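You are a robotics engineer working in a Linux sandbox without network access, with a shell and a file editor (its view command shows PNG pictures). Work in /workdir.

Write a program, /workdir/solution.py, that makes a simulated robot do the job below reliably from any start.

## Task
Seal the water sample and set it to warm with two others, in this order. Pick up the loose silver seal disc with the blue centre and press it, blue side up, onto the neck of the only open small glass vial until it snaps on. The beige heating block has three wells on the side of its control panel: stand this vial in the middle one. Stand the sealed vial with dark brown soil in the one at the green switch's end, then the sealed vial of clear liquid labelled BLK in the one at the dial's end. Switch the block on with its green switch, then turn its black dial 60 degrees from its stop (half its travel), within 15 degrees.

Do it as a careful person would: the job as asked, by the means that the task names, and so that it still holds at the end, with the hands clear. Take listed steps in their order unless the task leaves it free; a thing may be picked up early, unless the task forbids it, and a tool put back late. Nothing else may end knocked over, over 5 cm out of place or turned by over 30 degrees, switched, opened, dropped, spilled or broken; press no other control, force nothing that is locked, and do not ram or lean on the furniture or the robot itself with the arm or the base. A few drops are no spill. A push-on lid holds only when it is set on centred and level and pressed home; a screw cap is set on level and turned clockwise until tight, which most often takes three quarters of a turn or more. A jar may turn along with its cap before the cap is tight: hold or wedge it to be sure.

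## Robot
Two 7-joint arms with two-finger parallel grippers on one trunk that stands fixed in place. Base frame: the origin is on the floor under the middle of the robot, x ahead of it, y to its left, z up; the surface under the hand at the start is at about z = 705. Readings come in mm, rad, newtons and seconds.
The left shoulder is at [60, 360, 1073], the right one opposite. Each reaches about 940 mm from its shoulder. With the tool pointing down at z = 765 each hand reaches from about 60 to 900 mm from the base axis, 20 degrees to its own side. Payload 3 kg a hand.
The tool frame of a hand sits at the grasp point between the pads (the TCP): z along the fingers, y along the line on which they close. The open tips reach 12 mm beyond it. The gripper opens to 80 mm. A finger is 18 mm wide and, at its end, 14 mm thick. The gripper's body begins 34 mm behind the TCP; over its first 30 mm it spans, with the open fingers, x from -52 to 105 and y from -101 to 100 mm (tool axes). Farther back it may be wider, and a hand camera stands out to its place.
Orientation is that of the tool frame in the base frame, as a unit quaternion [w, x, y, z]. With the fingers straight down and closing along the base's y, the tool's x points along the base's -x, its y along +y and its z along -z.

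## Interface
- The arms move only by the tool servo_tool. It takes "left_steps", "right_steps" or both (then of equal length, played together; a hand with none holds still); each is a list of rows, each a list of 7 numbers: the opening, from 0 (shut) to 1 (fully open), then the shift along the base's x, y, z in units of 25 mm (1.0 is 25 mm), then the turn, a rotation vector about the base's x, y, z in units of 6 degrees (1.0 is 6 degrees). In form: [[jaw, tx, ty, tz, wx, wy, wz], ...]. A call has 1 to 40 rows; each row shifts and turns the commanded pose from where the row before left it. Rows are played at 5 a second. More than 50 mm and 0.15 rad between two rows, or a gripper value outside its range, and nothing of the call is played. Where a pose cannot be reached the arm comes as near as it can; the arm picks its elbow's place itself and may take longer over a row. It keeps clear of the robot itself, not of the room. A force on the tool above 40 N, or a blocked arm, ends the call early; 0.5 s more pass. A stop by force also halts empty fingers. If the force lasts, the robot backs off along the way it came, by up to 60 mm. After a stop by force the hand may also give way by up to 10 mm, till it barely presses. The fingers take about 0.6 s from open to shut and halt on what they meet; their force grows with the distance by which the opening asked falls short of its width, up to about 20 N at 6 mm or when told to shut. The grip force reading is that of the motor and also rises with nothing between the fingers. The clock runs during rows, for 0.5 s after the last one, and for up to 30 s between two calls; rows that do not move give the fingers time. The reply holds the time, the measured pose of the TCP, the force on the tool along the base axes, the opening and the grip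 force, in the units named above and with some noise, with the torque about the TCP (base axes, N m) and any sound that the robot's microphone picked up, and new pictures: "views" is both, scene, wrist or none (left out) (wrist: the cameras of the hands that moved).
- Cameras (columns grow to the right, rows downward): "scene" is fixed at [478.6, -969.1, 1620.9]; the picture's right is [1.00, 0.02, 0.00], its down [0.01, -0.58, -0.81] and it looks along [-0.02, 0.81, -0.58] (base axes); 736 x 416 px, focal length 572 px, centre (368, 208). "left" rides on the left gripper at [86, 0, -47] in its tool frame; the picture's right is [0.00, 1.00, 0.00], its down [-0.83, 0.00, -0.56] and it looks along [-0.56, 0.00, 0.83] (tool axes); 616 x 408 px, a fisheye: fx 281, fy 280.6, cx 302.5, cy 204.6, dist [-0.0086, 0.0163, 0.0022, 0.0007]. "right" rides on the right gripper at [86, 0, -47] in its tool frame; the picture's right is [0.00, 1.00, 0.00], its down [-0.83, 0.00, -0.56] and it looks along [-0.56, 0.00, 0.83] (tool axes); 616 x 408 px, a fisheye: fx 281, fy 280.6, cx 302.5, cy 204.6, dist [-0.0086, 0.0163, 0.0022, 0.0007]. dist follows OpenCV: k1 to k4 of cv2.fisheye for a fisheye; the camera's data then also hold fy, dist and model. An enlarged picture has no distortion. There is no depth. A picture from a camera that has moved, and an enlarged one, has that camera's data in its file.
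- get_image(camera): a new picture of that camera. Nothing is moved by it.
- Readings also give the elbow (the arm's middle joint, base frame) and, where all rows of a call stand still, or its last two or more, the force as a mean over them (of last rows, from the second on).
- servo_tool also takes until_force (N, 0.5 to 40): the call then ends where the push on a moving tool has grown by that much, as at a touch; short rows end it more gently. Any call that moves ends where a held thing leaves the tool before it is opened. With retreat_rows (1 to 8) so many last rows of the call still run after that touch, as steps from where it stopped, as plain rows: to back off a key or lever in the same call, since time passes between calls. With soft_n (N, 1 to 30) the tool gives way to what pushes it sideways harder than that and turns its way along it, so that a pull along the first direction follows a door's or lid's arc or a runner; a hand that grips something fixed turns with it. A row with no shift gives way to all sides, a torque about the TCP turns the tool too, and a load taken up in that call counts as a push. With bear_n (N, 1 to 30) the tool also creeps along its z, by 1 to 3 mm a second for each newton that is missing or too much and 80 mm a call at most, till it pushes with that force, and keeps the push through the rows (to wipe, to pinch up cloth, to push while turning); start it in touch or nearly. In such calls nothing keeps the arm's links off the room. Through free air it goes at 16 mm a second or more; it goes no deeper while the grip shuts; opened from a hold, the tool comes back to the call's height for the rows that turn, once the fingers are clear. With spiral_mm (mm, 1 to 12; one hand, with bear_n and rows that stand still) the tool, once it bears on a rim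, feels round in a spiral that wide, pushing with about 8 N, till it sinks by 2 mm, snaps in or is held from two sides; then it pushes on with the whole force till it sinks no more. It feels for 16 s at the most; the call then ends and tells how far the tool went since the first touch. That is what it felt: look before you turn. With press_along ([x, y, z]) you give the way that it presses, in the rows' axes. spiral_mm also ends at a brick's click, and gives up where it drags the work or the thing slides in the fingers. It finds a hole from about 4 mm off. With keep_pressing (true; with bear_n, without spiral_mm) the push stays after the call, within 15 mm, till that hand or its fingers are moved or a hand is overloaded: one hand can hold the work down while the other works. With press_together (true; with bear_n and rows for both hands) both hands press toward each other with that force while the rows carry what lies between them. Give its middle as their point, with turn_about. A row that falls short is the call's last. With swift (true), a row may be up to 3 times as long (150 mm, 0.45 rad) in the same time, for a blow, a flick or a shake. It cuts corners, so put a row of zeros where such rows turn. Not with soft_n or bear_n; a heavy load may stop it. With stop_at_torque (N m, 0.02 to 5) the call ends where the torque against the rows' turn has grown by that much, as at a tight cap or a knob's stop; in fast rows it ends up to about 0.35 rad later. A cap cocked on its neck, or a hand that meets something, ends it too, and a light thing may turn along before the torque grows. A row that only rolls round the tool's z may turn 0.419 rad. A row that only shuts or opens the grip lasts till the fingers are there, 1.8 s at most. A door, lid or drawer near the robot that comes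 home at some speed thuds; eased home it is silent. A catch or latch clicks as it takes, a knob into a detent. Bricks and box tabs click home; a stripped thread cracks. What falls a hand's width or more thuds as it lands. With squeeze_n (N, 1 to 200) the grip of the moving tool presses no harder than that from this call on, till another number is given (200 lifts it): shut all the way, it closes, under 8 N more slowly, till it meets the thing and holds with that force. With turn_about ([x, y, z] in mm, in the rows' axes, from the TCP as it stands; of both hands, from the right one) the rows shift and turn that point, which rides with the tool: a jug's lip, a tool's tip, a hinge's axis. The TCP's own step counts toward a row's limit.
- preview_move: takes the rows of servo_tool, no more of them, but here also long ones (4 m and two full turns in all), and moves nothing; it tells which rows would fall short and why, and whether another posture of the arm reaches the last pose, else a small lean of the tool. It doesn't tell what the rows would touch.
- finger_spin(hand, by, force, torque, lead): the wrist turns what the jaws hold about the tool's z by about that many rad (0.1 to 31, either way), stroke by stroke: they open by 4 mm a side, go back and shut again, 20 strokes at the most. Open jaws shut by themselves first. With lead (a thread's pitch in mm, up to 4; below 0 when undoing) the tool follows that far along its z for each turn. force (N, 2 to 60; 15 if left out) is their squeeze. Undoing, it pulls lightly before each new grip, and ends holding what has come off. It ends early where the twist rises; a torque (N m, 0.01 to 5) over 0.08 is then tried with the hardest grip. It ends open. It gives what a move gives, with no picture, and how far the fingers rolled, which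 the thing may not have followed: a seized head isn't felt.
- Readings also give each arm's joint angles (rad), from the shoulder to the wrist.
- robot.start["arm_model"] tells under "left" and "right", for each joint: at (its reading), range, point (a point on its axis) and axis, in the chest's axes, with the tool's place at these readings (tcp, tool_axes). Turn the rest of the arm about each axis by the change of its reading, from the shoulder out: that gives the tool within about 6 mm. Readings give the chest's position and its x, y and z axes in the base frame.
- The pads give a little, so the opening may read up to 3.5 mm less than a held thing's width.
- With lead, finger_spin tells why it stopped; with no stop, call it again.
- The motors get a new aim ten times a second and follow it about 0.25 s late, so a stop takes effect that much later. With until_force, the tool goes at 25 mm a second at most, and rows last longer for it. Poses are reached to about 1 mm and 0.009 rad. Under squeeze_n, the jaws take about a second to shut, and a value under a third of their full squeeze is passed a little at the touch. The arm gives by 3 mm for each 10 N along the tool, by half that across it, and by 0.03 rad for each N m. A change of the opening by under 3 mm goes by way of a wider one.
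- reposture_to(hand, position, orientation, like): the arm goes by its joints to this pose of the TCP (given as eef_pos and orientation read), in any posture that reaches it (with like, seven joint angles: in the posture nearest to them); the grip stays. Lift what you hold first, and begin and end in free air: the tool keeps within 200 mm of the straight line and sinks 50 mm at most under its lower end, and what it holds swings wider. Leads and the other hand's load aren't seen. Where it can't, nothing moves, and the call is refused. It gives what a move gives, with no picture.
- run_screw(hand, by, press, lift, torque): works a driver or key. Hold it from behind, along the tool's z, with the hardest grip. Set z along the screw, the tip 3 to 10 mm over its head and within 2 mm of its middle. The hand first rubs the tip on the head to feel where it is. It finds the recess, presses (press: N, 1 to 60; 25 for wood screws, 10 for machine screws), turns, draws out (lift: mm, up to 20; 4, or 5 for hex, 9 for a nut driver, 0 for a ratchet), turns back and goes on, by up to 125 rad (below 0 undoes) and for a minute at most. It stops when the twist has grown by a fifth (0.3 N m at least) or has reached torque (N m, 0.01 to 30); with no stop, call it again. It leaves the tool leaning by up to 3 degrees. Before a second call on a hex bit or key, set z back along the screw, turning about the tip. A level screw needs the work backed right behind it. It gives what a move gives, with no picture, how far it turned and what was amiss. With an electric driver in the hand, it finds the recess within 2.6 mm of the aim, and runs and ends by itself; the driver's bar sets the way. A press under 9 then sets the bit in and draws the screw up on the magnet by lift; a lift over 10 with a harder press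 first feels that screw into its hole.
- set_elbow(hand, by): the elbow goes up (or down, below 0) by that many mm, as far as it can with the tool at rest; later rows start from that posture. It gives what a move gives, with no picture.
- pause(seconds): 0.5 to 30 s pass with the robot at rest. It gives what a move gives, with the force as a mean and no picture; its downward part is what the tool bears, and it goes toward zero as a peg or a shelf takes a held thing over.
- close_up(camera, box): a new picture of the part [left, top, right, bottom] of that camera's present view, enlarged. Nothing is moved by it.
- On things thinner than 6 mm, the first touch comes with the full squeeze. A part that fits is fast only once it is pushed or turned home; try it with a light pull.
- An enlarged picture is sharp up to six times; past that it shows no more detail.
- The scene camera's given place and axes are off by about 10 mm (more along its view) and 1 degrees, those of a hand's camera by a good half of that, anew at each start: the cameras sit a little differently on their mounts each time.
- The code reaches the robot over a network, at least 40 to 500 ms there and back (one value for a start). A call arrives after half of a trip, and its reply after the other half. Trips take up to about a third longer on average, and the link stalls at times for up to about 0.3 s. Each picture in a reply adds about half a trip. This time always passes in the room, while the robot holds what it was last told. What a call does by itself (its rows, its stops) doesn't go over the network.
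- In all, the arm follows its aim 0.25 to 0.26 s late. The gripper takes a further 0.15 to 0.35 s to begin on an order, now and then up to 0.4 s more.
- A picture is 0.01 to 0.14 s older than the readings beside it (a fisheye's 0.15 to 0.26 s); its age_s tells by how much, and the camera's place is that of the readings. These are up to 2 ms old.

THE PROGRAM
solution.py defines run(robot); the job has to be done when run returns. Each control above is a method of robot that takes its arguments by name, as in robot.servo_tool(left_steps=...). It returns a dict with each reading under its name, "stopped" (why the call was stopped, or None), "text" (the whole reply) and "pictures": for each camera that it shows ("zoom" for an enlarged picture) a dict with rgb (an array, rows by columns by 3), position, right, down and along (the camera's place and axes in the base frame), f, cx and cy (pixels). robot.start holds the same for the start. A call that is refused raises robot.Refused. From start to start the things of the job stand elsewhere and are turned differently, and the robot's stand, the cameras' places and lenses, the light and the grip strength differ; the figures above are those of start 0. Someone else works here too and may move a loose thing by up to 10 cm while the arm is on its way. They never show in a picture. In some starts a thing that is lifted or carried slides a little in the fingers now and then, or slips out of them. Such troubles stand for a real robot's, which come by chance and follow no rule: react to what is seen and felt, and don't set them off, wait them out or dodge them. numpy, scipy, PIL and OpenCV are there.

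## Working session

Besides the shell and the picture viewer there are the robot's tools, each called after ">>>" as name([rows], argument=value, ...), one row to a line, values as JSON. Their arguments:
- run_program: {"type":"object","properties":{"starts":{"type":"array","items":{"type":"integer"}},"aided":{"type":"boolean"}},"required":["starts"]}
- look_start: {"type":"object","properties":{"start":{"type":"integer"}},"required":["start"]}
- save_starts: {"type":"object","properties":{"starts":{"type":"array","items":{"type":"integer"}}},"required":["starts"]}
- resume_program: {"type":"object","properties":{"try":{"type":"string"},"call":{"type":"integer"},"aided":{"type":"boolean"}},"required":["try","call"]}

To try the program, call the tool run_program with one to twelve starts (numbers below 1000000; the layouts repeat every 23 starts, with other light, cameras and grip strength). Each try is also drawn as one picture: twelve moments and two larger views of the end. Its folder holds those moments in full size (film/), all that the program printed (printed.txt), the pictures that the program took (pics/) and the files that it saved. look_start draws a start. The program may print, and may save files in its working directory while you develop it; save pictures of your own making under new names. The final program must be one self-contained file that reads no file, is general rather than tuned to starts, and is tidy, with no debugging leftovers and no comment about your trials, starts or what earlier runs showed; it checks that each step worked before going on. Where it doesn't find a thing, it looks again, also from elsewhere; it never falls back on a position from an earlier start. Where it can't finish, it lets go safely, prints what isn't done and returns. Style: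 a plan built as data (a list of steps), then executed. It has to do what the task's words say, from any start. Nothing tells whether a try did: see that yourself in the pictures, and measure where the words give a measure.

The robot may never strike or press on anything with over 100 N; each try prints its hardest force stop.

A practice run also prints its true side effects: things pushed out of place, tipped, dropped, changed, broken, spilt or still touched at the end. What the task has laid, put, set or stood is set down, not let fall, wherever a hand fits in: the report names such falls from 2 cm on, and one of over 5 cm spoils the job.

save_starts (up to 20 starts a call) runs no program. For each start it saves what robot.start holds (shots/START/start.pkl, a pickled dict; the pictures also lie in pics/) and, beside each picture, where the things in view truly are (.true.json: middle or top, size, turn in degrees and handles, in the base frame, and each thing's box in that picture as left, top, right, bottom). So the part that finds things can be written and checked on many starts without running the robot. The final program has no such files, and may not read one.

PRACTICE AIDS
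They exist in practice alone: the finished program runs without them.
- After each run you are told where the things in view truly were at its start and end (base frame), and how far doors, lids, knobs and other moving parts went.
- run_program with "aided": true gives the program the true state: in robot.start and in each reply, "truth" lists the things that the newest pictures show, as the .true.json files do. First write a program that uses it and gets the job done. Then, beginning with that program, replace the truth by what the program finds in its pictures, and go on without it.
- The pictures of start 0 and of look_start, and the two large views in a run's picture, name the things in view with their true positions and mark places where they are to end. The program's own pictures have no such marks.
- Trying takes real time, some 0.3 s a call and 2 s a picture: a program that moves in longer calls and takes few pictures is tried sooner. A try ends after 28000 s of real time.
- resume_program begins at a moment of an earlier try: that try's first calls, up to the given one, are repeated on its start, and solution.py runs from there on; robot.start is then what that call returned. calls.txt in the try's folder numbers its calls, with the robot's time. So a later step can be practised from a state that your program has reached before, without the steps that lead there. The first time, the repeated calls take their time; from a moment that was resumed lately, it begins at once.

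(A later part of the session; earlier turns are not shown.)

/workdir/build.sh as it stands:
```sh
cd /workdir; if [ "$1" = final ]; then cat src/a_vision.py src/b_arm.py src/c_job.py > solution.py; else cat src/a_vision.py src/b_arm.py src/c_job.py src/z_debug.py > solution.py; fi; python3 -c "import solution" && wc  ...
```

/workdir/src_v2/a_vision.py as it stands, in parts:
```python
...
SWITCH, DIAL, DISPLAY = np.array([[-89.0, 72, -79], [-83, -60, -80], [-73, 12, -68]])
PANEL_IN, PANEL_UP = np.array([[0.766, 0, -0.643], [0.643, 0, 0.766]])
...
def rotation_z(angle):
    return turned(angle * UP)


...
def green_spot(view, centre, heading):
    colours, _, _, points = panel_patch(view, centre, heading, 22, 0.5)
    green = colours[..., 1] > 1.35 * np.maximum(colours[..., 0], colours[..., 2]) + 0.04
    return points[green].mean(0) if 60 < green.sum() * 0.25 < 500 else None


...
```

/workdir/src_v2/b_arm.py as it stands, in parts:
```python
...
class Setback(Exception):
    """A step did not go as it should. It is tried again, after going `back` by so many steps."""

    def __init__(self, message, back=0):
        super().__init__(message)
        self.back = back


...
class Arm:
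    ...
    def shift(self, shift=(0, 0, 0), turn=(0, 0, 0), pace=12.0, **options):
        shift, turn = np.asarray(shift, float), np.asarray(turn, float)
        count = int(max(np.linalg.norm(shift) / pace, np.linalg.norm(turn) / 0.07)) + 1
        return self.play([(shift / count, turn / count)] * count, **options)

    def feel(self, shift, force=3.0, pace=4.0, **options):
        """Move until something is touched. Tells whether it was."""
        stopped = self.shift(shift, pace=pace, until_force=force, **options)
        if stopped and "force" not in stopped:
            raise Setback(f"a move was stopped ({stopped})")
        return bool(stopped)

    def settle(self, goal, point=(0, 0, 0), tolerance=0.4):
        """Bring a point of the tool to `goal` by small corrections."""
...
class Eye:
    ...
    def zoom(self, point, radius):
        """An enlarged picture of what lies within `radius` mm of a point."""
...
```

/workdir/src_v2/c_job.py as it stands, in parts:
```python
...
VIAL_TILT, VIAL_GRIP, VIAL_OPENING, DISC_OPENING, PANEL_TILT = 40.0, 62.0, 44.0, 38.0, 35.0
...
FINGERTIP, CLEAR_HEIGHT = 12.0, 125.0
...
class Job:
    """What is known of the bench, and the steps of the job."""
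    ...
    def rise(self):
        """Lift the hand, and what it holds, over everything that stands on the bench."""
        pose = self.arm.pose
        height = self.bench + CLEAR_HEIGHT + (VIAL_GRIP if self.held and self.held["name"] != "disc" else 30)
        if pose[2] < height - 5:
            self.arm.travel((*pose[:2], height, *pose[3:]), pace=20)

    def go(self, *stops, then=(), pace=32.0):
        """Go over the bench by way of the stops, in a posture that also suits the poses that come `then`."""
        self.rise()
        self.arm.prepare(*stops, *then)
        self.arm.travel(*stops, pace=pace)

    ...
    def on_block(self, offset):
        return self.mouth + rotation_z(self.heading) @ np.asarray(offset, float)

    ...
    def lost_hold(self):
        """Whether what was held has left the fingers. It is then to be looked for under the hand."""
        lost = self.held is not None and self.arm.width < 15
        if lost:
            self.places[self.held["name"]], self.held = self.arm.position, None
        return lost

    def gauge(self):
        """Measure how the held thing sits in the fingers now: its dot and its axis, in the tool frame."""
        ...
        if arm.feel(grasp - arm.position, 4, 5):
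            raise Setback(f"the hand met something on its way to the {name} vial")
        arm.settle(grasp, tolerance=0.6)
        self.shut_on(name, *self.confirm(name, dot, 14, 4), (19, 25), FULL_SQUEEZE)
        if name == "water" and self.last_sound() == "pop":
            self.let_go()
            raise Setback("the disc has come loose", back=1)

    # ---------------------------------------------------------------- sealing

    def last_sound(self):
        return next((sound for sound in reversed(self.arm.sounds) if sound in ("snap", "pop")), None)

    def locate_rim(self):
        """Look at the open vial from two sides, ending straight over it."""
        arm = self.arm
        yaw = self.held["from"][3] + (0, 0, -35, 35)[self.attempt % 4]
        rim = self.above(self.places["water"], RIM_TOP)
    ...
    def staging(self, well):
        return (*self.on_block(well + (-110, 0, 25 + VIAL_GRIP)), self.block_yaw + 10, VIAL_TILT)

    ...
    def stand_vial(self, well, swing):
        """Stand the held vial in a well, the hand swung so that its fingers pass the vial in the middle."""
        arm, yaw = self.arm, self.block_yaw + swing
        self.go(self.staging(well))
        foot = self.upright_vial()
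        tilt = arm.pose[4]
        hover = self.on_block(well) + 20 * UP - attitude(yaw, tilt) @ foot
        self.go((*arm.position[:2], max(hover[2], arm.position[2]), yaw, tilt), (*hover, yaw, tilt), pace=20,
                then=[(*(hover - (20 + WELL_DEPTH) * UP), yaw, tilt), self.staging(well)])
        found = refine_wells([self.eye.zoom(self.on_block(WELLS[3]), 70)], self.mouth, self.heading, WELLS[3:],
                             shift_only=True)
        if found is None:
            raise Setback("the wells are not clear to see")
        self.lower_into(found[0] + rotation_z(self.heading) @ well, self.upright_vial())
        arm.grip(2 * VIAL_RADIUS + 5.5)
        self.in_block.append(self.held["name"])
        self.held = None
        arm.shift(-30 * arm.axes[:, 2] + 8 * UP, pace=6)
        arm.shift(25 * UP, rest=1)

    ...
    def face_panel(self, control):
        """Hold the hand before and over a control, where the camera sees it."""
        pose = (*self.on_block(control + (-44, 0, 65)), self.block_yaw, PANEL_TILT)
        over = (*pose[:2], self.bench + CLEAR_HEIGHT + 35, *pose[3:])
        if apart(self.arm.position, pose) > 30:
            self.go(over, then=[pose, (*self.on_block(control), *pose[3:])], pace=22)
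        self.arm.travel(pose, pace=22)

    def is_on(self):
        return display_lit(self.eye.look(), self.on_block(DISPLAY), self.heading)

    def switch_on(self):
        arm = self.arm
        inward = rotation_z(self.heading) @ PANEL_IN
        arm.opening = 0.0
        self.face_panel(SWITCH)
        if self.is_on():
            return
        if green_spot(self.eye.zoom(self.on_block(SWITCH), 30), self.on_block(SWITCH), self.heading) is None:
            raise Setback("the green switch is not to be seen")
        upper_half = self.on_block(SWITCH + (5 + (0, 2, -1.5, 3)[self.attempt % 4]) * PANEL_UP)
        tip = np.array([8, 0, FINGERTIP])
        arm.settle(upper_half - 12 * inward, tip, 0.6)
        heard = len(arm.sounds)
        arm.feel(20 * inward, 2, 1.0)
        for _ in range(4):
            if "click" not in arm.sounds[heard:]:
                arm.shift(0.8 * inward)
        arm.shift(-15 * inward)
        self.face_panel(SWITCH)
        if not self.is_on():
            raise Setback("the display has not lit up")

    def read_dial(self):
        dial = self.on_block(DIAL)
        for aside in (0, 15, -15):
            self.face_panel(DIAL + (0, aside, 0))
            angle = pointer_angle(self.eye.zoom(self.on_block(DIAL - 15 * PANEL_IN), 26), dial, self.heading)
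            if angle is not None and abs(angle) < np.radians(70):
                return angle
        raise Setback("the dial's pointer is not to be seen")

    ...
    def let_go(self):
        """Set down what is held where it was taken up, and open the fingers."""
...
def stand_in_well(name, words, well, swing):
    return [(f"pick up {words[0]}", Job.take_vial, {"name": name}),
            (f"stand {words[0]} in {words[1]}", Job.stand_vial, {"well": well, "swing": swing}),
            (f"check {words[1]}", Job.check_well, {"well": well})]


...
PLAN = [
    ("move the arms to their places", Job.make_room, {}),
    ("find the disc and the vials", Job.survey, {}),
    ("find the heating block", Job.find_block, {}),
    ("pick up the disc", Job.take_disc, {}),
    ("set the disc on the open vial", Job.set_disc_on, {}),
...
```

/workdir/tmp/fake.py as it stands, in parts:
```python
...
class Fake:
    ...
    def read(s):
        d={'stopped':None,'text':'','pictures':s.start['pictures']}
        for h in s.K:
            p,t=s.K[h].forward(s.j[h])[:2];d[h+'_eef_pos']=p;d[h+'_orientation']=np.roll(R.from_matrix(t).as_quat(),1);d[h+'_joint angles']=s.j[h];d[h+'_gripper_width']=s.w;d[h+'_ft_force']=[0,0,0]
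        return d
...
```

```bash
cd /workdir; python3 - <<'E'
p='src/c_job.py';s=open(p).read()
a=s.index("    def switch_on(self):");b=s.index("    def read_dial")
s=s[:a]+'''    def switch_on(self):
        """Press the upper half of the rocker with the edge of one fingertip."""
        arm = self.arm
        inward = rotation_z(self.heading) @ PANEL_IN
        arm.opening = DISC_OPENING
        self.face_panel(SWITCH)
        if self.is_on():
            return
        if green_spot(self.eye.zoom(self.on_block(SWITCH), 30), self.on_block(SWITCH), self.heading) is None:
            raise Setback("the green switch is not to be seen")
        upper_half = self.on_block(SWITCH + (5 + (0, 2, -1.5, 3)[self.attempt % 4]) * PANEL_UP)
        arm.settle(upper_half - 12 * inward, (8, -DISC_OPENING / 2 - 6, FINGERTIP), 0.6)
        arm.feel(20 * inward, 7 + 2 * self.attempt, 1.0)
        arm.shift(-15 * inward)
        self.face_panel(SWITCH)
        if not self.is_on():
            raise Setback("the display has not lit up")

'''+s[b:]
s=s.replace('''        arm, yaw = self.arm, self.block_yaw + swing
        self.go(self.staging(well))
''','''        arm, yaw = self.arm, self.block_yaw + swing
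        self.go(self.staging(well))
''')
s=s.replace('''    # ---------------------------------------------------------------- sealing
''','''    def lift_vial(self):
        """Lift the vial. If it has slid far down the fingers, set it down to take it anew."""
        arm, grasped = self.arm, self.held["dot"]
        self.rise()
        self.gauge()
        if np.linalg.norm(self.held["dot"] - grasped) > 11 and self.attempt < 3:
            self.let_go()
            raise Setback("it has slid in the fingers", back=1)

    # ---------------------------------------------------------------- sealing
''')
s=s.replace("        arm, grasped = self.arm, self.held[\"dot\"]\n","        grasped = self.held[\"dot\"]\n")
s=s.replace('''            (f"stand {words[0]} in''','''            (f"lift {words[0]}", Job.lift_vial, {}),
            (f"stand {words[0]} in''')
open(p,'w').write(s)
E
grep -n "back=\|lost_hold" src/c_job.py
```

```text
185:    def lost_hold(self):
243:            raise Setback("the disc has come loose", back=1)
252:            raise Setback("it has slid in the fingers", back=1)
309:            raise Setback("the disc is not on the vial", back=2)
332:        raise Setback("the disc has to be set on anew", back=1)
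403:            raise Setback("the vial is not in its well", back=2)
527:            index -= 1 if job.lost_hold() else getattr(trouble, "back", 0)
```

```bash
cd /workdir; python3 - <<'E'
p='src/c_job.py';s=open(p).read()
s=s.replace('"the disc has come loose", back=1','"the disc has come loose", Job.press_disc')
s=s.replace('"it has slid in the fingers", back=1','"it has slid in the fingers", Job.take_vial')
s=s.replace('"the disc is not on the vial", back=2','"the disc is not on the vial", Job.take_disc')
s=s.replace('"the disc has to be set on anew", back=1','"the disc has to be set on anew", Job.set_disc_on')
s=s.replace('"the vial is not in its well", back=2','"the vial is not in its well", Job.take_vial')
s=s.replace('''        """Whether what was held has left the fingers. It is then to be looked for under the hand."""
        lost = self.held is not None and self.arm.width < 15
        if lost:
            self.places[self.held["name"]], self.held = self.arm.position, None
        return lost
''','''        """If what was held has left the fingers: note to look for it under the hand, and give the step to redo."""
        if self.held is None or self.arm.width > 15:
            return None
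        name, self.held = self.held["name"], None
        self.places[name] = self.arm.position
        return Job.take_disc if name == "disc" else Job.take_vial
''')
s=s.replace('''            index -= 1 if job.lost_hold() else getattr(trouble, "back", 0)''','''            redo = job.lost_hold() or getattr(trouble, "redo", None) or action
            while PLAN[index][1] is not redo:
                index -= 1''')
open(p,'w').write(s)
p='src/b_arm.py';s=open(p).read()
s=s.replace('''It is tried again, after going `back` by so many steps."""

    def __init__(self, message, back=0):
        super().__init__(message)
        self.back = back''','''It is tried again, or the plan is taken up again at the step `redo`."""

    def __init__(self, message, redo=None):
        super().__init__(message)
        self.redo = redo''')
open(p,'w').write(s)
E
sh build.sh
```

```text
1299 solution.py
```

>>> run_program(starts=[42,43,44,45,46,47,48,49,50,51,52,53])

```text
start 42: the program ran to its end; ended at 354 s after 207 calls; force stops 0; side effects: none; picture: runs/029_start42/film.png
truly, at the start (base frame, mm): uncrimped water vial middle [430.0, -70.0, 742.0], turned -90.0 degrees; middle front block well top [831.0, 110.0, 791.0], turned -90.0 degrees; uncrimped soil vial middle [430.0, 100.0, 742.0], turned -90.0 degrees; left front block well top [831.0, 152.0, 791.0], turned -90.0 degrees; blank headspace vial middle [366.0, 242.0, 743.0], turned -129.0 degrees; right front block well top [831.0, 68.0, 791.0], turned -90.0 degrees; heating block switch middle [744.0, 182.0, 747.0], turned to -7.0 degrees (shut -7.0, open 7.0); block temperature dial middle [742.0, 50.0, 752.0], turned to 0.0 degrees (shut 0.0, open 120.0); crimper lever middle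 [861.0, -178.0, 1029.0], turned to -0.0 degrees (shut 0.0, open 60.0); crimper jaw middle [810.0, -150.0, 838.0], slid to -0.0 (shut 0.0, open 27.0); yellow tube cap middle [584.0, 274.0, 803.0], turned -84.0 degrees; empty tube middle [616.0, 338.0, 759.0], turned -100.0 degrees; blue-capped sample tube middle [584.0, 338.0, 759.0], turned -108.0 degrees; green-capped sample tube middle [584.0, 306.0, 759.0], turned -71.0 degrees; empty tube middle [616.0, 370.0, 759.0], turned -87.0 degrees; red-capped sample tube middle [584.0, 370.0, 759.0], turned -108.0 degrees
truly, at the end (base frame, mm): uncrimped water vial middle [830.0, 110.0, 828.0], turned -106.0 degrees; middle front block well top [831.0, 110.0, 791.0], turned -90.0 degrees; uncrimped soil vial middle [830.0, 153.0, 828.0], turned -170.0 degrees; left front block well top [831.0, 152.0, 791.0], turned -90.0 degrees; blank headspace vial middle [830.0, 69.0, 829.0], turned 113.0 degrees; right front block well top [831.0, 68.0, 791.0], turned -90.0 degrees; heating block switch middle [745.0, 182.0, 747.0], turned to 7.0 degrees (shut -7.0, open 7.0); block temperature dial middle [742.0, 50.0, 752.0], turned to 60.3 degrees (shut 0.0, open 120.0); yellow tube cap middle [584.0, 274.0, 803.0], turned -84.0 degrees; orange-capped sample tube middle [584.0, 242.0, 759.0], turned -100.0 degrees; headspace vial middle [618.0, 82.0, 747.0], turned -105.0 degrees; empty tube middle [616.0, 242.0, 759.0], turned -96.0 degrees; crimped oil vial middle [582.0, 10.0, 747.0], turned -104.0 degrees; headspace vial middle [618.0, 46.0, 747.0], turned -68.0 degrees; yellow-capped sample tube middle [584.0, 274.0, 757.0], turned -84.0 degrees; empty tube middle [616.0, 274.0, 759.0], turned -76.0 degrees
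truly, parts that move: heating block switch turns from -7 (shut) to 7 (open) degrees: -7 at the start, -7 to 7 on the way, 7 at the end; block temperature dial turns from 0 (shut) to 120 (open) degrees: 0 at the start, 0 to 60.3 on the way, 60.3 at the end; crimper lever turns from 0 (shut) to 60 (open) degrees: -0 at the start, -0 to -0 on the way, -0 at the end; crimper jaw slides from 0 (shut) to 27 (open) mm: -0 at the start, -0 to -0 on the way, -0 at the end

start 43: the program ran to its end; ended at 280 s after 198 calls; force stops 0; side effects: none; picture: runs/029_start43/film.png
truly, at the start (base frame, mm): uncrimped water vial middle [380.0, -20.0, 742.0], turned -90.0 degrees; middle front block well top [781.0, 160.0, 791.0], turned -90.0 degrees; uncrimped soil vial middle [380.0, 150.0, 742.0], turned -90.0 degrees; left front block well top [781.0, 202.0, 791.0], turned -90.0 degrees; blank headspace vial middle [430.0, 212.0, 743.0], turned -67.0 degrees; right front block well top [781.0, 118.0, 791.0], turned -90.0 degrees; heating block switch middle [694.0, 232.0, 747.0], turned to -7.0 degrees (shut -7.0, open 7.0); block temperature dial middle [692.0, 100.0, 752.0], turned to 0.0 degrees (shut 0.0, open 120.0); crimper lever middle [811.0, -128.0, 1029.0], turned to -0.0 degrees (shut 0.0, open 60.0); crimper jaw middle [760.0, -100.0, 838.0], slid to -0.0 (shut 0.0, open 27.0); dispenser plunger middle [820.0, -330.0, 1007.0], slid to -0.0 (shut 0.0, open 28.0); yellow tube cap middle [534.0, 324.0, 803.0], turned -84.0 degrees; bench crimper middle [810.0, -100.0, 810.0], turned -90.0 degrees; orange-capped sample tube middle [534.0, 292.0, 759.0], turned -100.0 degrees; headspace vial middle [568.0, -12.0, 747.0], turned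 -107.0 degrees; green-capped sample tube middle [534.0, 356.0, 759.0], turned -71.0 degrees
truly, at the end (base frame, mm): uncrimped water vial middle [780.0, 160.0, 828.0], turned -164.0 degrees; middle front block well top [781.0, 160.0, 791.0], turned -90.0 degrees; uncrimped soil vial middle [780.0, 202.0, 828.0], turned -173.0 degrees; left front block well top [781.0, 202.0, 791.0], turned -90.0 degrees; blank headspace vial middle [781.0, 118.0, 829.0], turned -94.0 degrees; right front block well top [781.0, 118.0, 791.0], turned -90.0 degrees; heating block switch middle [695.0, 232.0, 747.0], turned to 7.0 degrees (shut -7.0, open 7.0); block temperature dial middle [692.0, 100.0, 752.0], turned to 60.4 degrees (shut 0.0, open 120.0); crimped oil vial middle [532.0, 60.0, 747.0], turned -104.0 degrees; headspace vial middle [568.0, 132.0, 747.0], turned -105.0 degrees; headspace vial middle [568.0, 96.0, 747.0], turned -68.0 degrees; yellow tube cap middle [534.0, 324.0, 803.0], turned -84.0 degrees; headspace vial middle [568.0, 24.0, 747.0], turned -94.0 degrees; orange-capped sample tube middle [534.0, 292.0, 759.0], turned -100.0 degrees; headspace rack middle [550.0, 60.0, 722.0], turned -90.0 degrees; empty tube middle [566.0, 292.0, 759.0], turned -96.0 degrees
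truly, parts that move: heating block switch turns from -7 (shut) to 7 (open) degrees: -7 at the start, -7 to 7 on the way, 7 at the end; block temperature dial turns from 0 (shut) to 120 (open) degrees: 0 at the start, 0 to 60.4 on the way, 60.4 at the end; crimper lever turns from 0 (shut) to 60 (open) degrees: -0 at the start, -0 to -0 on the way, -0 at the end; crimper jaw slides from 0 (shut) to 27 (open) mm: -0 at the start, -0 to -0 on the way, -0 at the end; dispenser plunger slides from 0 (shut) to 28 (open) mm: -0 at the start, -0 to -0 on the way, -0 at the end

start 44: the program ran to its end; ended at 322 s after 194 calls; force stops 0; side effects: none; picture: runs/029_start44/film.png
truly, at the start (base frame, mm): uncrimped water vial middle [430.0, -70.0, 742.0], turned -90.0 degrees; middle front block well top [831.0, 110.0, 791.0], turned -90.0 degrees; uncrimped soil vial middle [430.0, 100.0, 742.0], turned -90.0 degrees; left front block well top [831.0, 152.0, 791.0], turned -90.0 degrees; blank headspace vial middle [334.0, 159.0, 743.0], turned -33.0 degrees; right front block well top [831.0, 68.0, 791.0], turned -90.0 degrees; heating block switch middle [744.0, 182.0, 747.0], turned to -7.0 degrees (shut -7.0, open 7.0); block temperature dial middle [742.0, 50.0, 752.0], turned to 0.0 degrees (shut 0.0, open 120.0); yellow tube cap middle [584.0, 274.0, 803.0], turned -84.0 degrees; crimper lever middle [861.0, -178.0, 1029.0], turned to -0.0 degrees (shut 0.0, open 60.0); blue-capped sample tube middle [584.0, 338.0, 759.0], turned -108.0 degrees; red-capped sample tube middle [584.0, 370.0, 759.0], turned -108.0 degrees; green-capped sample tube middle [584.0, 306.0, 759.0], turned -71.0 degrees; empty tube middle [616.0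, 338.0, 759.0], turned -100.0 degrees; empty tube middle [616.0, 370.0, 759.0], turned -87.0 degrees; yellow-capped sample tube middle [584.0, 274.0, 757.0], turned -84.0 degrees
truly, at the end (base frame, mm): uncrimped water vial middle [832.0, 109.0, 828.0], turned -111.0 degrees; middle front block well top [831.0, 110.0, 791.0], turned -90.0 degrees; uncrimped soil vial middle [832.0, 153.0, 828.0], turned -171.0 degrees; left front block well top [831.0, 152.0, 791.0], turned -90.0 degrees; blank headspace vial middle [831.0, 67.0, 829.0], turned -172.0 degrees; right front block well top [831.0, 68.0, 791.0], turned -90.0 degrees; heating block switch middle [745.0, 182.0, 747.0], turned to 7.0 degrees (shut -7.0, open 7.0); block temperature dial middle [742.0, 50.0, 752.0], turned to 60.4 degrees (shut 0.0, open 120.0); yellow tube cap middle [584.0, 274.0, 803.0], turned -84.0 degrees; orange-capped sample tube middle [584.0, 242.0, 759.0], turned -100.0 degrees; headspace vial middle [618.0, 82.0, 747.0], turned -105.0 degrees; empty tube middle [616.0, 242.0, 759.0], turned -96.0 degrees; crimped oil vial middle [582.0, 10.0, 747.0], turned -104.0 degrees; headspace vial middle [618.0, 46.0, 747.0], turned -68.0 degrees; yellow-capped sample tube middle [584.0, 274.0, 757.0], turned -84.0 degrees; empty tube middle [616.0, 274.0, 759.0], turned -76.0 degrees
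truly, parts that move: heating block switch turns from -7 (shut) to 7 (open) degrees: -7 at the start, -7 to 7 on the way, 7 at the end; block temperature dial turns from 0 (shut) to 120 (open) degrees: 0 at the start, 0 to 60.4 on the way, 60.4 at the end; crimper lever turns from 0 (shut) to 60 (open) degrees: -0 at the start, -0 to -0 on the way, -0 at the end; crimper jaw slides from 0 (shut) to 27 (open) mm: -0 at the start, -0 to -0 on the way, -0 at the end

start 45: the program ran to its end; ended at 426 s after 258 calls; force stops 1, the hardest at 40 N; side effects: none; picture: runs/029_start45/film.png
truly, at the start (base frame, mm): uncrimped water vial middle [380.0, -20.0, 742.0], turned -90.0 degrees; middle front block well top [781.0, 160.0, 791.0], turned -90.0 degrees; uncrimped soil vial middle [380.0, 150.0, 742.0], turned -90.0 degrees; left front block well top [781.0, 202.0, 791.0], turned -90.0 degrees; blank headspace vial middle [474.0, 245.0, 743.0], turned -1.0 degrees; right front block well top [781.0, 118.0, 791.0], turned -90.0 degrees; heating block switch middle [694.0, 232.0, 747.0], turned to -7.0 degrees (shut -7.0, open 7.0); block temperature dial middle [692.0, 100.0, 752.0], turned to 0.0 degrees (shut 0.0, open 120.0); yellow tube cap middle [534.0, 324.0, 803.0], turned -84.0 degrees; crimper lever middle [811.0, -128.0, 1029.0], turned to -0.0 degrees (shut 0.0, open 60.0); crimper jaw middle [760.0, -100.0, 838.0], slid to -0.0 (shut 0.0, open 27.0); empty tube middle [566.0, 324.0, 759.0], turned -76.0 degrees; green-capped sample tube middle [534.0, 356.0, 759.0], turned -71.0 degrees; empty tube middle [566.0, 292.0, 759.0], turned -96.0 degrees; empty tube middle [566.0, 388.0, 759.0], turned -100.0 degrees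; orange-capped sample tube middle [534.0, 292.0, 759.0], turned -100.0 degrees
truly, at the end (base frame, mm): uncrimped water vial middle [781.0, 159.0, 828.0], turned -111.0 degrees; middle front block well top [781.0, 160.0, 791.0], turned -90.0 degrees; uncrimped soil vial middle [781.0, 202.0, 828.0], turned -174.0 degrees; left front block well top [781.0, 202.0, 791.0], turned -90.0 degrees; blank headspace vial middle [780.0, 118.0, 829.0], turned -39.0 degrees; right front block well top [781.0, 118.0, 791.0], turned -90.0 degrees; heating block switch middle [695.0, 232.0, 747.0], turned to 7.0 degrees (shut -7.0, open 7.0); block temperature dial middle [692.0, 100.0, 752.0], turned to 60.6 degrees (shut 0.0, open 120.0); crimped oil vial middle [532.0, 60.0, 747.0], turned -104.0 degrees; headspace vial middle [568.0, 132.0, 747.0], turned -105.0 degrees; headspace vial middle [568.0, 96.0, 747.0], turned -68.0 degrees; yellow tube cap middle [534.0, 324.0, 803.0], turned -84.0 degrees; headspace vial middle [568.0, 24.0, 747.0], turned -94.0 degrees; orange-capped sample tube middle [534.0, 292.0, 759.0], turned -100.0 degrees; headspace rack middle [550.0, 60.0, 722.0], turned -90.0 degrees; empty tube middle [566.0, 292.0, 759.0], turned -96.0 degrees
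truly, parts that move: heating block switch turns from -7 (shut) to 7 (open) degrees: -7 at the start, -7 to 7 on the way, 7 at the end; block temperature dial turns from 0 (shut) to 120 (open) degrees: 0 at the start, 0 to 60.6 on the way, 60.6 at the end; crimper lever turns from 0 (shut) to 60 (open) degrees: -0 at the start, -0 to -0 on the way, -0 at the end; crimper jaw slides from 0 (shut) to 27 (open) mm: -0 at the start, -0 to -0 on the way, -0 at the end

start 46: the program ran to its end; ended at 319 s after 202 calls; force stops 0; side effects: none; picture: runs/029_start46/film.png
truly, at the start (base frame, mm): uncrimped water vial middle [430.0, -70.0, 742.0], turned -90.0 degrees; middle front block well top [831.0, 110.0, 791.0], turned -90.0 degrees; uncrimped soil vial middle [430.0, 100.0, 742.0], turned -90.0 degrees; left front block well top [831.0, 152.0, 791.0], turned -90.0 degrees; blank headspace vial middle [463.0, 262.0, 743.0], turned 147.0 degrees; right front block well top [831.0, 68.0, 791.0], turned -90.0 degrees; heating block switch middle [744.0, 182.0, 747.0], turned to -7.0 degrees (shut -7.0, open 7.0); block temperature dial middle [742.0, 50.0, 752.0], turned to 0.0 degrees (shut 0.0, open 120.0); yellow tube cap middle [584.0, 274.0, 803.0], turned -84.0 degrees; green-capped sample tube middle [584.0, 306.0, 759.0], turned -71.0 degrees; orange-capped sample tube middle [584.0, 242.0, 759.0], turned -100.0 degrees; yellow-capped sample tube middle [584.0, 274.0, 757.0], turned -84.0 degrees; blue-capped sample tube middle [584.0, 338.0, 759.0], turned -108.0 degrees; empty tube middle [616.0, 274.0, 759.0], turned -76.0 degrees; red-capped sample tube middle [584.0, 370.0, 759.0], turned -108.0 degrees; empty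 tube middle [616.0, 242.0, 759.0], turned -96.0 degrees
truly, at the end (base frame, mm): uncrimped water vial middle [832.0, 111.0, 828.0], turned -101.0 degrees; middle front block well top [831.0, 110.0, 791.0], turned -90.0 degrees; uncrimped soil vial middle [831.0, 153.0, 828.0], turned -170.0 degrees; left front block well top [831.0, 152.0, 791.0], turned -90.0 degrees; blank headspace vial middle [831.0, 69.0, 829.0], turned 109.0 degrees; right front block well top [831.0, 68.0, 791.0], turned -90.0 degrees; heating block switch middle [745.0, 182.0, 747.0], turned to 7.0 degrees (shut -7.0, open 7.0); block temperature dial middle [742.0, 50.0, 752.0], turned to 60.0 degrees (shut 0.0, open 120.0); yellow tube cap middle [584.0, 274.0, 803.0], turned -84.0 degrees; orange-capped sample tube middle [584.0, 242.0, 759.0], turned -100.0 degrees; headspace vial middle [618.0, 82.0, 747.0], turned -105.0 degrees; empty tube middle [616.0, 242.0, 759.0], turned -96.0 degrees; crimped oil vial middle [582.0, 10.0, 747.0], turned -104.0 degrees; headspace vial middle [618.0, 46.0, 747.0], turned -68.0 degrees; yellow-capped sample tube middle [584.0, 274.0, 757.0], turned -84.0 degrees; empty tube middle [616.0, 274.0, 759.0], turned -76.0 degrees
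truly, parts that move: heating block switch turns from -7 (shut) to 7 (open) degrees: -7 at the start, -7 to 7 on the way, 7 at the end; block temperature dial turns from 0 (shut) to 120 (open) degrees: 0 at the start, 0 to 60 on the way, 60 at the end; crimper jaw slides from 0 (shut) to 27 (open) mm: -0 at the start, -0 to -0 on the way, -0 at the end

start 47: the program ran to its end; ended at 302 s after 207 calls; force stops 0; side effects: none; picture: runs/029_start47/film.png
truly, at the start (base frame, mm): uncrimped water vial middle [430.0, -70.0, 742.0], turned -90.0 degrees; middle front block well top [831.0, 110.0, 791.0], turned -90.0 degrees; uncrimped soil vial middle [430.0, 100.0, 742.0], turned -90.0 degrees; left front block well top [831.0, 152.0, 791.0], turned -90.0 degrees; blank headspace vial middle [530.0, 158.0, 743.0], turned -168.0 degrees; right front block well top [831.0, 68.0, 791.0], turned -90.0 degrees; heating block switch middle [744.0, 182.0, 747.0], turned to -7.0 degrees (shut -7.0, open 7.0); block temperature dial middle [742.0, 50.0, 752.0], turned to 0.0 degrees (shut 0.0, open 120.0); crimper lever middle [861.0, -178.0, 1029.0], turned to -0.0 degrees (shut 0.0, open 60.0); yellow tube cap middle [584.0, 274.0, 803.0], turned -84.0 degrees; solvent beaker middle [580.0, -230.0, 741.0], turned -90.0 degrees; headspace vial middle [618.0, -62.0, 747.0], turned -107.0 degrees; crimper jaw middle [810.0, -150.0, 838.0], slid to -0.0 (shut 0.0, open 27.0); headspace vial middle [618.0, -26.0, 747.0], turned -94.0 degrees; crimped oil vial middle [582.0, 10.0, 747.0], turned -104.0 degrees; green-capped sample tube middle [584.0, 306.0, 759.0], turned -71.0 degrees
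truly, at the end (base frame, mm): uncrimped water vial middle [830.0, 109.0, 828.0], turned -111.0 degrees; middle front block well top [831.0, 110.0, 791.0], turned -90.0 degrees; uncrimped soil vial middle [831.0, 153.0, 828.0], turned -170.0 degrees; left front block well top [831.0, 152.0, 791.0], turned -90.0 degrees; blank headspace vial middle [831.0, 68.0, 829.0], turned -176.0 degrees; right front block well top [831.0, 68.0, 791.0], turned -90.0 degrees; heating block switch middle [745.0, 182.0, 747.0], turned to 7.0 degrees (shut -7.0, open 7.0); block temperature dial middle [742.0, 50.0, 752.0], turned to 60.4 degrees (shut 0.0, open 120.0); yellow tube cap middle [584.0, 274.0, 803.0], turned -84.0 degrees; orange-capped sample tube middle [584.0, 242.0, 759.0], turned -100.0 degrees; headspace vial middle [618.0, 82.0, 747.0], turned -105.0 degrees; empty tube middle [616.0, 242.0, 759.0], turned -96.0 degrees; crimped oil vial middle [582.0, 10.0, 747.0], turned -104.0 degrees; headspace vial middle [618.0, 46.0, 747.0], turned -68.0 degrees; yellow-capped sample tube middle [584.0, 274.0, 757.0], turned -84.0 degrees; empty tube middle [616.0, 274.0, 759.0], turned -76.0 degrees
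truly, parts that move: heating block switch turns from -7 (shut) to 7 (open) degrees: -7 at the start, -7 to 7 on the way, 7 at the end; block temperature dial turns from 0 (shut) to 120 (open) degrees: 0 at the start, 0 to 60.4 on the way, 60.4 at the end; crimper lever turns from 0 (shut) to 60 (open) degrees: -0 at the start, -0 to -0 on the way, -0 at the end; crimper jaw slides from 0 (shut) to 27 (open) mm: -0 at the start, -0 to -0 on the way, -0 at the end

start 48: the program ran to its end; ended at 364 s after 213 calls; force stops 0; side effects: none; picture: runs/029_start48/film.png
truly, at the start (base frame, mm): uncrimped water vial middle [430.0, -70.0, 742.0], turned -90.0 degrees; middle front block well top [831.0, 110.0, 791.0], turned -90.0 degrees; uncrimped soil vial middle [430.0, 100.0, 742.0], turned -90.0 degrees; left front block well top [831.0, 152.0, 791.0], turned -90.0 degrees; blank headspace vial middle [419.0, 254.0, 743.0], turned 141.0 degrees; right front block well top [831.0, 68.0, 791.0], turned -90.0 degrees; heating block switch middle [744.0, 182.0, 747.0], turned to -7.0 degrees (shut -7.0, open 7.0); block temperature dial middle [742.0, 50.0, 752.0], turned to 0.0 degrees (shut 0.0, open 120.0); crimper lever middle [861.0, -178.0, 1029.0], turned to -0.0 degrees (shut 0.0, open 60.0); yellow tube cap middle [584.0, 274.0, 803.0], turned -84.0 degrees; crimper jaw middle [810.0, -150.0, 838.0], slid to -0.0 (shut 0.0, open 27.0); headspace vial middle [618.0, -62.0, 747.0], turned -107.0 degrees; red-capped sample tube middle [584.0, 370.0, 759.0], turned -108.0 degrees; headspace vial middle [618.0, -26.0, 747.0], turned -94.0 degrees; blue-capped sample tube middle [584.0, 338.0, 759.0], turned -108.0 degrees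; empty tube middle [616.0, 370.0, 759.0], turned -87.0 degrees
truly, at the end (base frame, mm): uncrimped water vial middle [829.0, 112.0, 828.0], turned -102.0 degrees; middle front block well top [831.0, 110.0, 791.0], turned -90.0 degrees; uncrimped soil vial middle [831.0, 152.0, 828.0], turned -171.0 degrees; left front block well top [831.0, 152.0, 791.0], turned -90.0 degrees; blank headspace vial middle [831.0, 66.0, 829.0], turned 73.0 degrees; right front block well top [831.0, 68.0, 791.0], turned -90.0 degrees; heating block switch middle [745.0, 182.0, 747.0], turned to 7.0 degrees (shut -7.0, open 7.0); block temperature dial middle [742.0, 50.0, 752.0], turned to 60.3 degrees (shut 0.0, open 120.0); yellow tube cap middle [584.0, 274.0, 803.0], turned -84.0 degrees; orange-capped sample tube middle [584.0, 242.0, 759.0], turned -100.0 degrees; headspace vial middle [618.0, 82.0, 747.0], turned -105.0 degrees; empty tube middle [616.0, 242.0, 759.0], turned -96.0 degrees; crimped oil vial middle [582.0, 10.0, 747.0], turned -104.0 degrees; yellow-capped sample tube middle [584.0, 274.0, 757.0], turned -84.0 degrees; headspace vial middle [618.0, 46.0, 747.0], turned -68.0 degrees; empty tube middle [616.0, 274.0, 759.0], turned -76.0 degrees
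truly, parts that move: heating block switch turns from -7 (shut) to 7 (open) degrees: -7 at the start, -7 to 7 on the way, 7 at the end; block temperature dial turns from 0 (shut) to 120 (open) degrees: 0 at the start, 0 to 60.3 on the way, 60.3 at the end; crimper lever turns from 0 (shut) to 60 (open) degrees: -0 at the start, -0 to -0 on the way, -0 at the end; crimper jaw slides from 0 (shut) to 27 (open) mm: -0 at the start, -0 to -0 on the way, -0 at the end

start 49: the program ran to its end; ended at 290 s after 192 calls; force stops 0; side effects: none; picture: runs/029_start49/film.png
truly, at the start (base frame, mm): uncrimped water vial middle [380.0, -20.0, 742.0], turned -90.0 degrees; middle front block well top [781.0, 160.0, 791.0], turned -90.0 degrees; uncrimped soil vial middle [380.0, 150.0, 742.0], turned -90.0 degrees; left front block well top [781.0, 202.0, 791.0], turned -90.0 degrees; blank headspace vial middle [425.0, 277.0, 743.0], turned -160.0 degrees; right front block well top [781.0, 118.0, 791.0], turned -90.0 degrees; heating block switch middle [694.0, 232.0, 747.0], turned to -7.0 degrees (shut -7.0, open 7.0); block temperature dial middle [692.0, 100.0, 752.0], turned to 0.0 degrees (shut 0.0, open 120.0); crimper lever middle [811.0, -128.0, 1029.0], turned to -0.0 degrees (shut 0.0, open 60.0); yellow tube cap middle [534.0, 324.0, 803.0], turned -84.0 degrees; orange-capped sample tube middle [534.0, 292.0, 759.0], turned -100.0 degrees; empty tube middle [566.0, 292.0, 759.0], turned -96.0 degrees; empty tube middle [566.0, 324.0, 759.0], turned -76.0 degrees; yellow-capped sample tube middle [534.0, 324.0, 757.0], turned -84.0 degrees; green-capped sample tube middle [534.0, 356.0, 759.0], turned -71.0 degrees; crimper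 jaw middle [760.0, -100.0, 838.0], slid to -0.0 (shut 0.0, open 27.0)
truly, at the end (base frame, mm): uncrimped water vial middle [780.0, 160.0, 828.0], turned -162.0 degrees; middle front block well top [781.0, 160.0, 791.0], turned -90.0 degrees; uncrimped soil vial middle [782.0, 203.0, 828.0], turned -173.0 degrees; left front block well top [781.0, 202.0, 791.0], turned -90.0 degrees; blank headspace vial middle [781.0, 119.0, 829.0], turned 144.0 degrees; right front block well top [781.0, 118.0, 791.0], turned -90.0 degrees; heating block switch middle [695.0, 232.0, 747.0], turned to 7.0 degrees (shut -7.0, open 7.0); block temperature dial middle [692.0, 100.0, 752.0], turned to 60.2 degrees (shut 0.0, open 120.0); crimped oil vial middle [532.0, 60.0, 747.0], turned -104.0 degrees; headspace vial middle [568.0, 132.0, 747.0], turned -105.0 degrees; headspace vial middle [568.0, 96.0, 747.0], turned -68.0 degrees; yellow tube cap middle [534.0, 324.0, 803.0], turned -84.0 degrees; headspace vial middle [568.0, 24.0, 747.0], turned -94.0 degrees; orange-capped sample tube middle [534.0, 292.0, 759.0], turned -100.0 degrees; headspace rack middle [550.0, 60.0, 722.0], turned -90.0 degrees; empty tube middle [566.0, 292.0, 759.0], turned -96.0 degrees
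truly, parts that move: heating block switch turns from -7 (shut) to 7 (open) degrees: -7 at the start, -7 to 7 on the way, 7 at the end; block temperature dial turns from 0 (shut) to 120 (open) degrees: 0 at the start, 0 to 60.2 on the way, 60.2 at the end; crimper lever turns from 0 (shut) to 60 (open) degrees: -0 at the start, -0 to -0 on the way, -0 at the end; crimper jaw slides from 0 (shut) to 27 (open) mm: -0 at the start, -0 to -0 on the way, -0 at the end

start 50: the program ran to its end; ended at 289 s after 197 calls; force stops 0; side effects: none; picture: runs/029_start50/film.png
truly, at the start (base frame, mm): uncrimped water vial middle [480.0, -120.0, 742.0], turned -90.0 degrees; middle front block well top [881.0, 60.0, 791.0], turned -90.0 degrees; uncrimped soil vial middle [480.0, 50.0, 742.0], turned -90.0 degrees; left front block well top [881.0, 102.0, 791.0], turned -90.0 degrees; blank headspace vial middle [430.0, 168.0, 743.0], turned 90.0 degrees; right front block well top [881.0, 18.0, 791.0], turned -90.0 degrees; heating block switch middle [794.0, 132.0, 747.0], turned to -7.0 degrees (shut -7.0, open 7.0); block temperature dial middle [792.0, 0.0, 752.0], turned to 0.0 degrees (shut 0.0, open 120.0); yellow tube cap middle [634.0, 224.0, 803.0], turned -84.0 degrees; crimp cap middle [480.0, 50.0, 782.0], turned -90.0 degrees; orange-capped sample tube middle [634.0, 192.0, 759.0], turned -100.0 degrees; yellow-capped sample tube middle [634.0, 224.0, 757.0], turned -84.0 degrees; green-capped sample tube middle [634.0, 256.0, 759.0], turned -71.0 degrees; blue-capped sample tube middle [634.0, 288.0, 759.0], turned -108.0 degrees; empty tube middle [666.0, 192.0, 759.0], turned -96.0 degrees; empty tube middle [666.0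, 224.0, 759.0], turned -76.0 degrees
truly, at the end (base frame, mm): uncrimped water vial middle [880.0, 62.0, 828.0], turned -108.0 degrees; middle front block well top [881.0, 60.0, 791.0], turned -90.0 degrees; uncrimped soil vial middle [880.0, 103.0, 828.0], turned -120.0 degrees; left front block well top [881.0, 102.0, 791.0], turned -90.0 degrees; blank headspace vial middle [881.0, 18.0, 829.0], turned 2.0 degrees; right front block well top [881.0, 18.0, 791.0], turned -90.0 degrees; heating block switch middle [795.0, 132.0, 747.0], turned to 7.0 degrees (shut -7.0, open 7.0); block temperature dial middle [792.0, 0.0, 752.0], turned to 60.4 degrees (shut 0.0, open 120.0); yellow tube cap middle [634.0, 224.0, 803.0], turned -84.0 degrees; orange-capped sample tube middle [634.0, 192.0, 759.0], turned -100.0 degrees; yellow-capped sample tube middle [634.0, 224.0, 757.0], turned -84.0 degrees; empty tube middle [666.0, 192.0, 759.0], turned -96.0 degrees; green-capped sample tube middle [634.0, 256.0, 759.0], turned -71.0 degrees; empty tube middle [666.0, 224.0, 759.0], turned -76.0 degrees; blue-capped sample tube middle [634.0, 288.0, 759.0], turned -108.0 degrees; headspace vial middle [668.0, 32.0, 747.0], turned -105.0 degrees
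truly, parts that move: heating block switch turns from -7 (shut) to 7 (open) degrees: -7 at the start, -7 to 7 on the way, 7 at the end; block temperature dial turns from 0 (shut) to 120 (open) degrees: 0 at the start, 0 to 60.4 on the way, 60.4 at the end; crimper jaw slides from 0 (shut) to 27 (open) mm: -0 at the start, -0 to -0 on the way, -0 at the end

start 51: the program ran to its end; ended at 312 s after 232 calls; force stops 0; side effects: none; picture: runs/029_start51/film.png
truly, at the start (base frame, mm): uncrimped water vial middle [480.0, -120.0, 742.0], turned -90.0 degrees; middle front block well top [881.0, 60.0, 791.0], turned -90.0 degrees; uncrimped soil vial middle [480.0, 50.0, 742.0], turned -90.0 degrees; left front block well top [881.0, 102.0, 791.0], turned -90.0 degrees; blank headspace vial middle [496.0, 277.0, 743.0], turned 31.0 degrees; right front block well top [881.0, 18.0, 791.0], turned -90.0 degrees; heating block switch middle [794.0, 132.0, 747.0], turned to -7.0 degrees (shut -7.0, open 7.0); block temperature dial middle [792.0, 0.0, 752.0], turned to 0.0 degrees (shut 0.0, open 120.0); headspace vial middle [668.0, -112.0, 747.0], turned -107.0 degrees; crimped oil vial middle [632.0, -40.0, 747.0], turned -104.0 degrees; headspace vial middle [668.0, -76.0, 747.0], turned -94.0 degrees; yellow tube cap middle [634.0, 224.0, 803.0], turned -84.0 degrees; crimp cap middle [480.0, 50.0, 782.0], turned -90.0 degrees; solvent beaker middle [630.0, -280.0, 741.0], turned -90.0 degrees; headspace vial middle [668.0, -4.0, 747.0], turned -68.0 degrees; headspace rack middle [650.0, -40.0, 722.0], turned -90.0 degrees
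truly, at the end (base frame, mm): uncrimped water vial middle [880.0, 60.0, 828.0], turned -109.0 degrees; middle front block well top [881.0, 60.0, 791.0], turned -90.0 degrees; uncrimped soil vial middle [882.0, 103.0, 828.0], turned -119.0 degrees; left front block well top [881.0, 102.0, 791.0], turned -90.0 degrees; blank headspace vial middle [879.0, 19.0, 829.0], turned -6.0 degrees; right front block well top [881.0, 18.0, 791.0], turned -90.0 degrees; heating block switch middle [795.0, 132.0, 747.0], turned to 7.0 degrees (shut -7.0, open 7.0); block temperature dial middle [792.0, 0.0, 752.0], turned to 60.4 degrees (shut 0.0, open 120.0); yellow tube cap middle [634.0, 224.0, 803.0], turned -84.0 degrees; orange-capped sample tube middle [634.0, 192.0, 759.0], turned -100.0 degrees; yellow-capped sample tube middle [634.0, 224.0, 757.0], turned -84.0 degrees; empty tube middle [666.0, 192.0, 759.0], turned -96.0 degrees; green-capped sample tube middle [634.0, 256.0, 759.0], turned -71.0 degrees; empty tube middle [666.0, 224.0, 759.0], turned -76.0 degrees; blue-capped sample tube middle [634.0, 288.0, 759.0], turned -108.0 degrees; headspace vial middle [668.0, 32.0, 747.0], turned -105.0 degrees
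truly, parts that move: heating block switch turns from -7 (shut) to 7 (open) degrees: -7 at the start, -7 to 7 on the way, 7 at the end; block temperature dial turns from 0 (shut) to 120 (open) degrees: 0 at the start, 0 to 60.4 on the way, 60.4 at the end; crimper jaw slides from 0 (shut) to 27 (open) mm: -0 at the start, -0 to -0 on the way, -0 at the end; vortex speed dial turns from 0 (shut) to 120 (open) degrees: 0 at the start, 0 to 0 on the way, 0 at the end

start 52: the program ran to its end; ended at 470 s after 232 calls; force stops 0; side effects: none; picture: runs/029_start52/film.png
truly, at the start (base frame, mm): uncrimped water vial middle [480.0, -120.0, 742.0], turned -90.0 degrees; middle front block well top [881.0, 60.0, 791.0], turned -90.0 degrees; uncrimped soil vial middle [480.0, 50.0, 742.0], turned -90.0 degrees; left front block well top [881.0, 102.0, 791.0], turned -90.0 degrees; blank headspace vial middle [420.0, 209.0, 743.0], turned -142.0 degrees; right front block well top [881.0, 18.0, 791.0], turned -90.0 degrees; heating block switch middle [794.0, 132.0, 747.0], turned to -7.0 degrees (shut -7.0, open 7.0); block temperature dial middle [792.0, 0.0, 752.0], turned to 0.0 degrees (shut 0.0, open 120.0); headspace vial middle [668.0, -112.0, 747.0], turned -107.0 degrees; crimper lever middle [911.0, -228.0, 1029.0], turned to -0.0 degrees (shut 0.0, open 60.0); headspace vial middle [668.0, -76.0, 747.0], turned -94.0 degrees; yellow tube cap middle [634.0, 224.0, 803.0], turned -84.0 degrees; crimped oil vial middle [632.0, -40.0, 747.0], turned -104.0 degrees; solvent beaker middle [630.0, -280.0, 741.0], turned -90.0 degrees; crimper jaw middle [860.0, -200.0, 838.0], slid to -0.0 (shut 0.0, open 27.0); crimp cap middle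 [480.0, 50.0, 782.0], turned -90.0 degrees
truly, at the end (base frame, mm): uncrimped water vial middle [480.0, -120.0, 742.0], turned -90.0 degrees; middle front block well top [881.0, 60.0, 791.0], turned -90.0 degrees; uncrimped soil vial middle [480.0, 50.0, 742.0], turned -90.0 degrees; left front block well top [881.0, 102.0, 791.0], turned -90.0 degrees; blank headspace vial middle [420.0, 209.0, 743.0], turned -142.0 degrees; right front block well top [881.0, 18.0, 791.0], turned -90.0 degrees; heating block switch middle [794.0, 132.0, 747.0], turned to -7.0 degrees (shut -7.0, open 7.0); block temperature dial middle [792.0, 0.0, 752.0], turned to 0.0 degrees (shut 0.0, open 120.0); crimp cap middle [480.0, 50.0, 782.0], turned -90.0 degrees; yellow tube cap middle [634.0, 224.0, 803.0], turned -84.0 degrees; orange-capped sample tube middle [634.0, 192.0, 759.0], turned -100.0 degrees; yellow-capped sample tube middle [634.0, 224.0, 757.0], turned -84.0 degrees; empty tube middle [666.0, 192.0, 759.0], turned -96.0 degrees; green-capped sample tube middle [634.0, 256.0, 759.0], turned -71.0 degrees; empty tube middle [666.0, 224.0, 759.0], turned -76.0 degrees; blue-capped sample tube middle [634.0, 288.0, 759.0], turned -108.0 degrees
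truly, parts that move: heating block switch turns from -7 (shut) to 7 (open) degrees: -7 at the start, -7 to -7 on the way, -7 at the end; block temperature dial turns from 0 (shut) to 120 (open) degrees: 0 at the start, 0 to 0 on the way, 0 at the end; crimper lever turns from 0 (shut) to 60 (open) degrees: -0 at the start, -0 to -0 on the way, -0 at the end; crimper jaw slides from 0 (shut) to 27 (open) mm: -0 at the start, -0 to -0 on the way, -0 at the end
set the disc on the open vial: a move fell short (stopped in row 8 (left hand): the held thing left the tool; the commanded pose is now the measured one)
set the disc on the open vial: a move fell short (stopped in row 5 (left hand): the held thing left the tool; the commanded pose is now the measured one)
set the disc on the open vial: the disc is not to be seen in the fingers
pick up the disc: the disc is no longer where it was
pick up the disc: the disc is not to be seen
pick up the disc: the disc is no longer where it was
pick up the disc: the disc is no longer where it was
pick up the disc: the disc is no longer where it was
pick up the disc: the disc is not to be seen
pick up the disc: the disc is no longer where it was
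Not done: pick up the disc; set the disc on the open vial; press the disc until it snaps on; pick up the water vial; lift the water vial; stand the water vial in the middle well; check the middle well; pick up the soil vial; lift the soil vial; stand the soil vial in the well at the switch's end; check the well at the switch's end; pick up the BLK vial; lift the BLK vial; stand the BLK vial in the well at the dial's end; check the well at the dial's end; switch the block on; turn the dial by 60 degrees; take the hand clear

start 53: the program ran to its end; ended at 301 s after 192 calls; force stops 0; side effects: none; picture: runs/029_start53/film.png
truly, at the start (base frame, mm): uncrimped water vial middle [430.0, -70.0, 742.0], turned -90.0 degrees; middle front block well top [831.0, 110.0, 791.0], turned -90.0 degrees; uncrimped soil vial middle [430.0, 100.0, 742.0], turned -90.0 degrees; left front block well top [831.0, 152.0, 791.0], turned -90.0 degrees; blank headspace vial middle [321.0, 149.0, 743.0], turned 6.0 degrees; right front block well top [831.0, 68.0, 791.0], turned -90.0 degrees; heating block switch middle [744.0, 182.0, 747.0], turned to -7.0 degrees (shut -7.0, open 7.0); block temperature dial middle [742.0, 50.0, 752.0], turned to 0.0 degrees (shut 0.0, open 120.0); yellow tube cap middle [584.0, 274.0, 803.0], turned -84.0 degrees; empty tube middle [616.0, 274.0, 759.0], turned -76.0 degrees; empty tube middle [616.0, 242.0, 759.0], turned -96.0 degrees; green-capped sample tube middle [584.0, 306.0, 759.0], turned -71.0 degrees; orange-capped sample tube middle [584.0, 242.0, 759.0], turned -100.0 degrees; yellow-capped sample tube middle [584.0, 274.0, 757.0], turned -84.0 degrees; empty tube middle [616.0, 338.0, 759.0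], turned -100.0 degrees; blue-capped sample tube middle [584.0, 338.0, 759.0], turned -108.0 degrees
truly, at the end (base frame, mm): uncrimped water vial middle [832.0, 109.0, 828.0], turned -112.0 degrees; middle front block well top [831.0, 110.0, 791.0], turned -90.0 degrees; uncrimped soil vial middle [830.0, 153.0, 828.0], turned -170.0 degrees; left front block well top [831.0, 152.0, 791.0], turned -90.0 degrees; blank headspace vial middle [832.0, 68.0, 829.0], turned -162.0 degrees; right front block well top [831.0, 68.0, 791.0], turned -90.0 degrees; heating block switch middle [745.0, 182.0, 747.0], turned to 7.0 degrees (shut -7.0, open 7.0); block temperature dial middle [742.0, 50.0, 752.0], turned to 60.4 degrees (shut 0.0, open 120.0); yellow tube cap middle [584.0, 274.0, 803.0], turned -84.0 degrees; orange-capped sample tube middle [584.0, 242.0, 759.0], turned -100.0 degrees; headspace vial middle [618.0, 82.0, 747.0], turned -105.0 degrees; empty tube middle [616.0, 242.0, 759.0], turned -96.0 degrees; crimped oil vial middle [582.0, 10.0, 747.0], turned -104.0 degrees; yellow-capped sample tube middle [584.0, 274.0, 757.0], turned -84.0 degrees; headspace vial middle [618.0, 46.0, 747.0], turned -68.0 degrees; empty tube middle [616.0, 274.0, 759.0], turned -76.0 degrees
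truly, parts that move: heating block switch turns from -7 (shut) to 7 (open) degrees: -7 at the start, -7 to 7 on the way, 7 at the end; block temperature dial turns from 0 (shut) to 120 (open) degrees: 0 at the start, 0 to 60.4 on the way, 60.4 at the end; crimper jaw slides from 0 (shut) to 27 (open) mm: -0 at the start, -0 to -0 on the way, -0 at the end; vortex speed dial turns from 0 (shut) to 120 (open) degrees: 0 at the start, 0 to 0 on the way, 0 at the end
```

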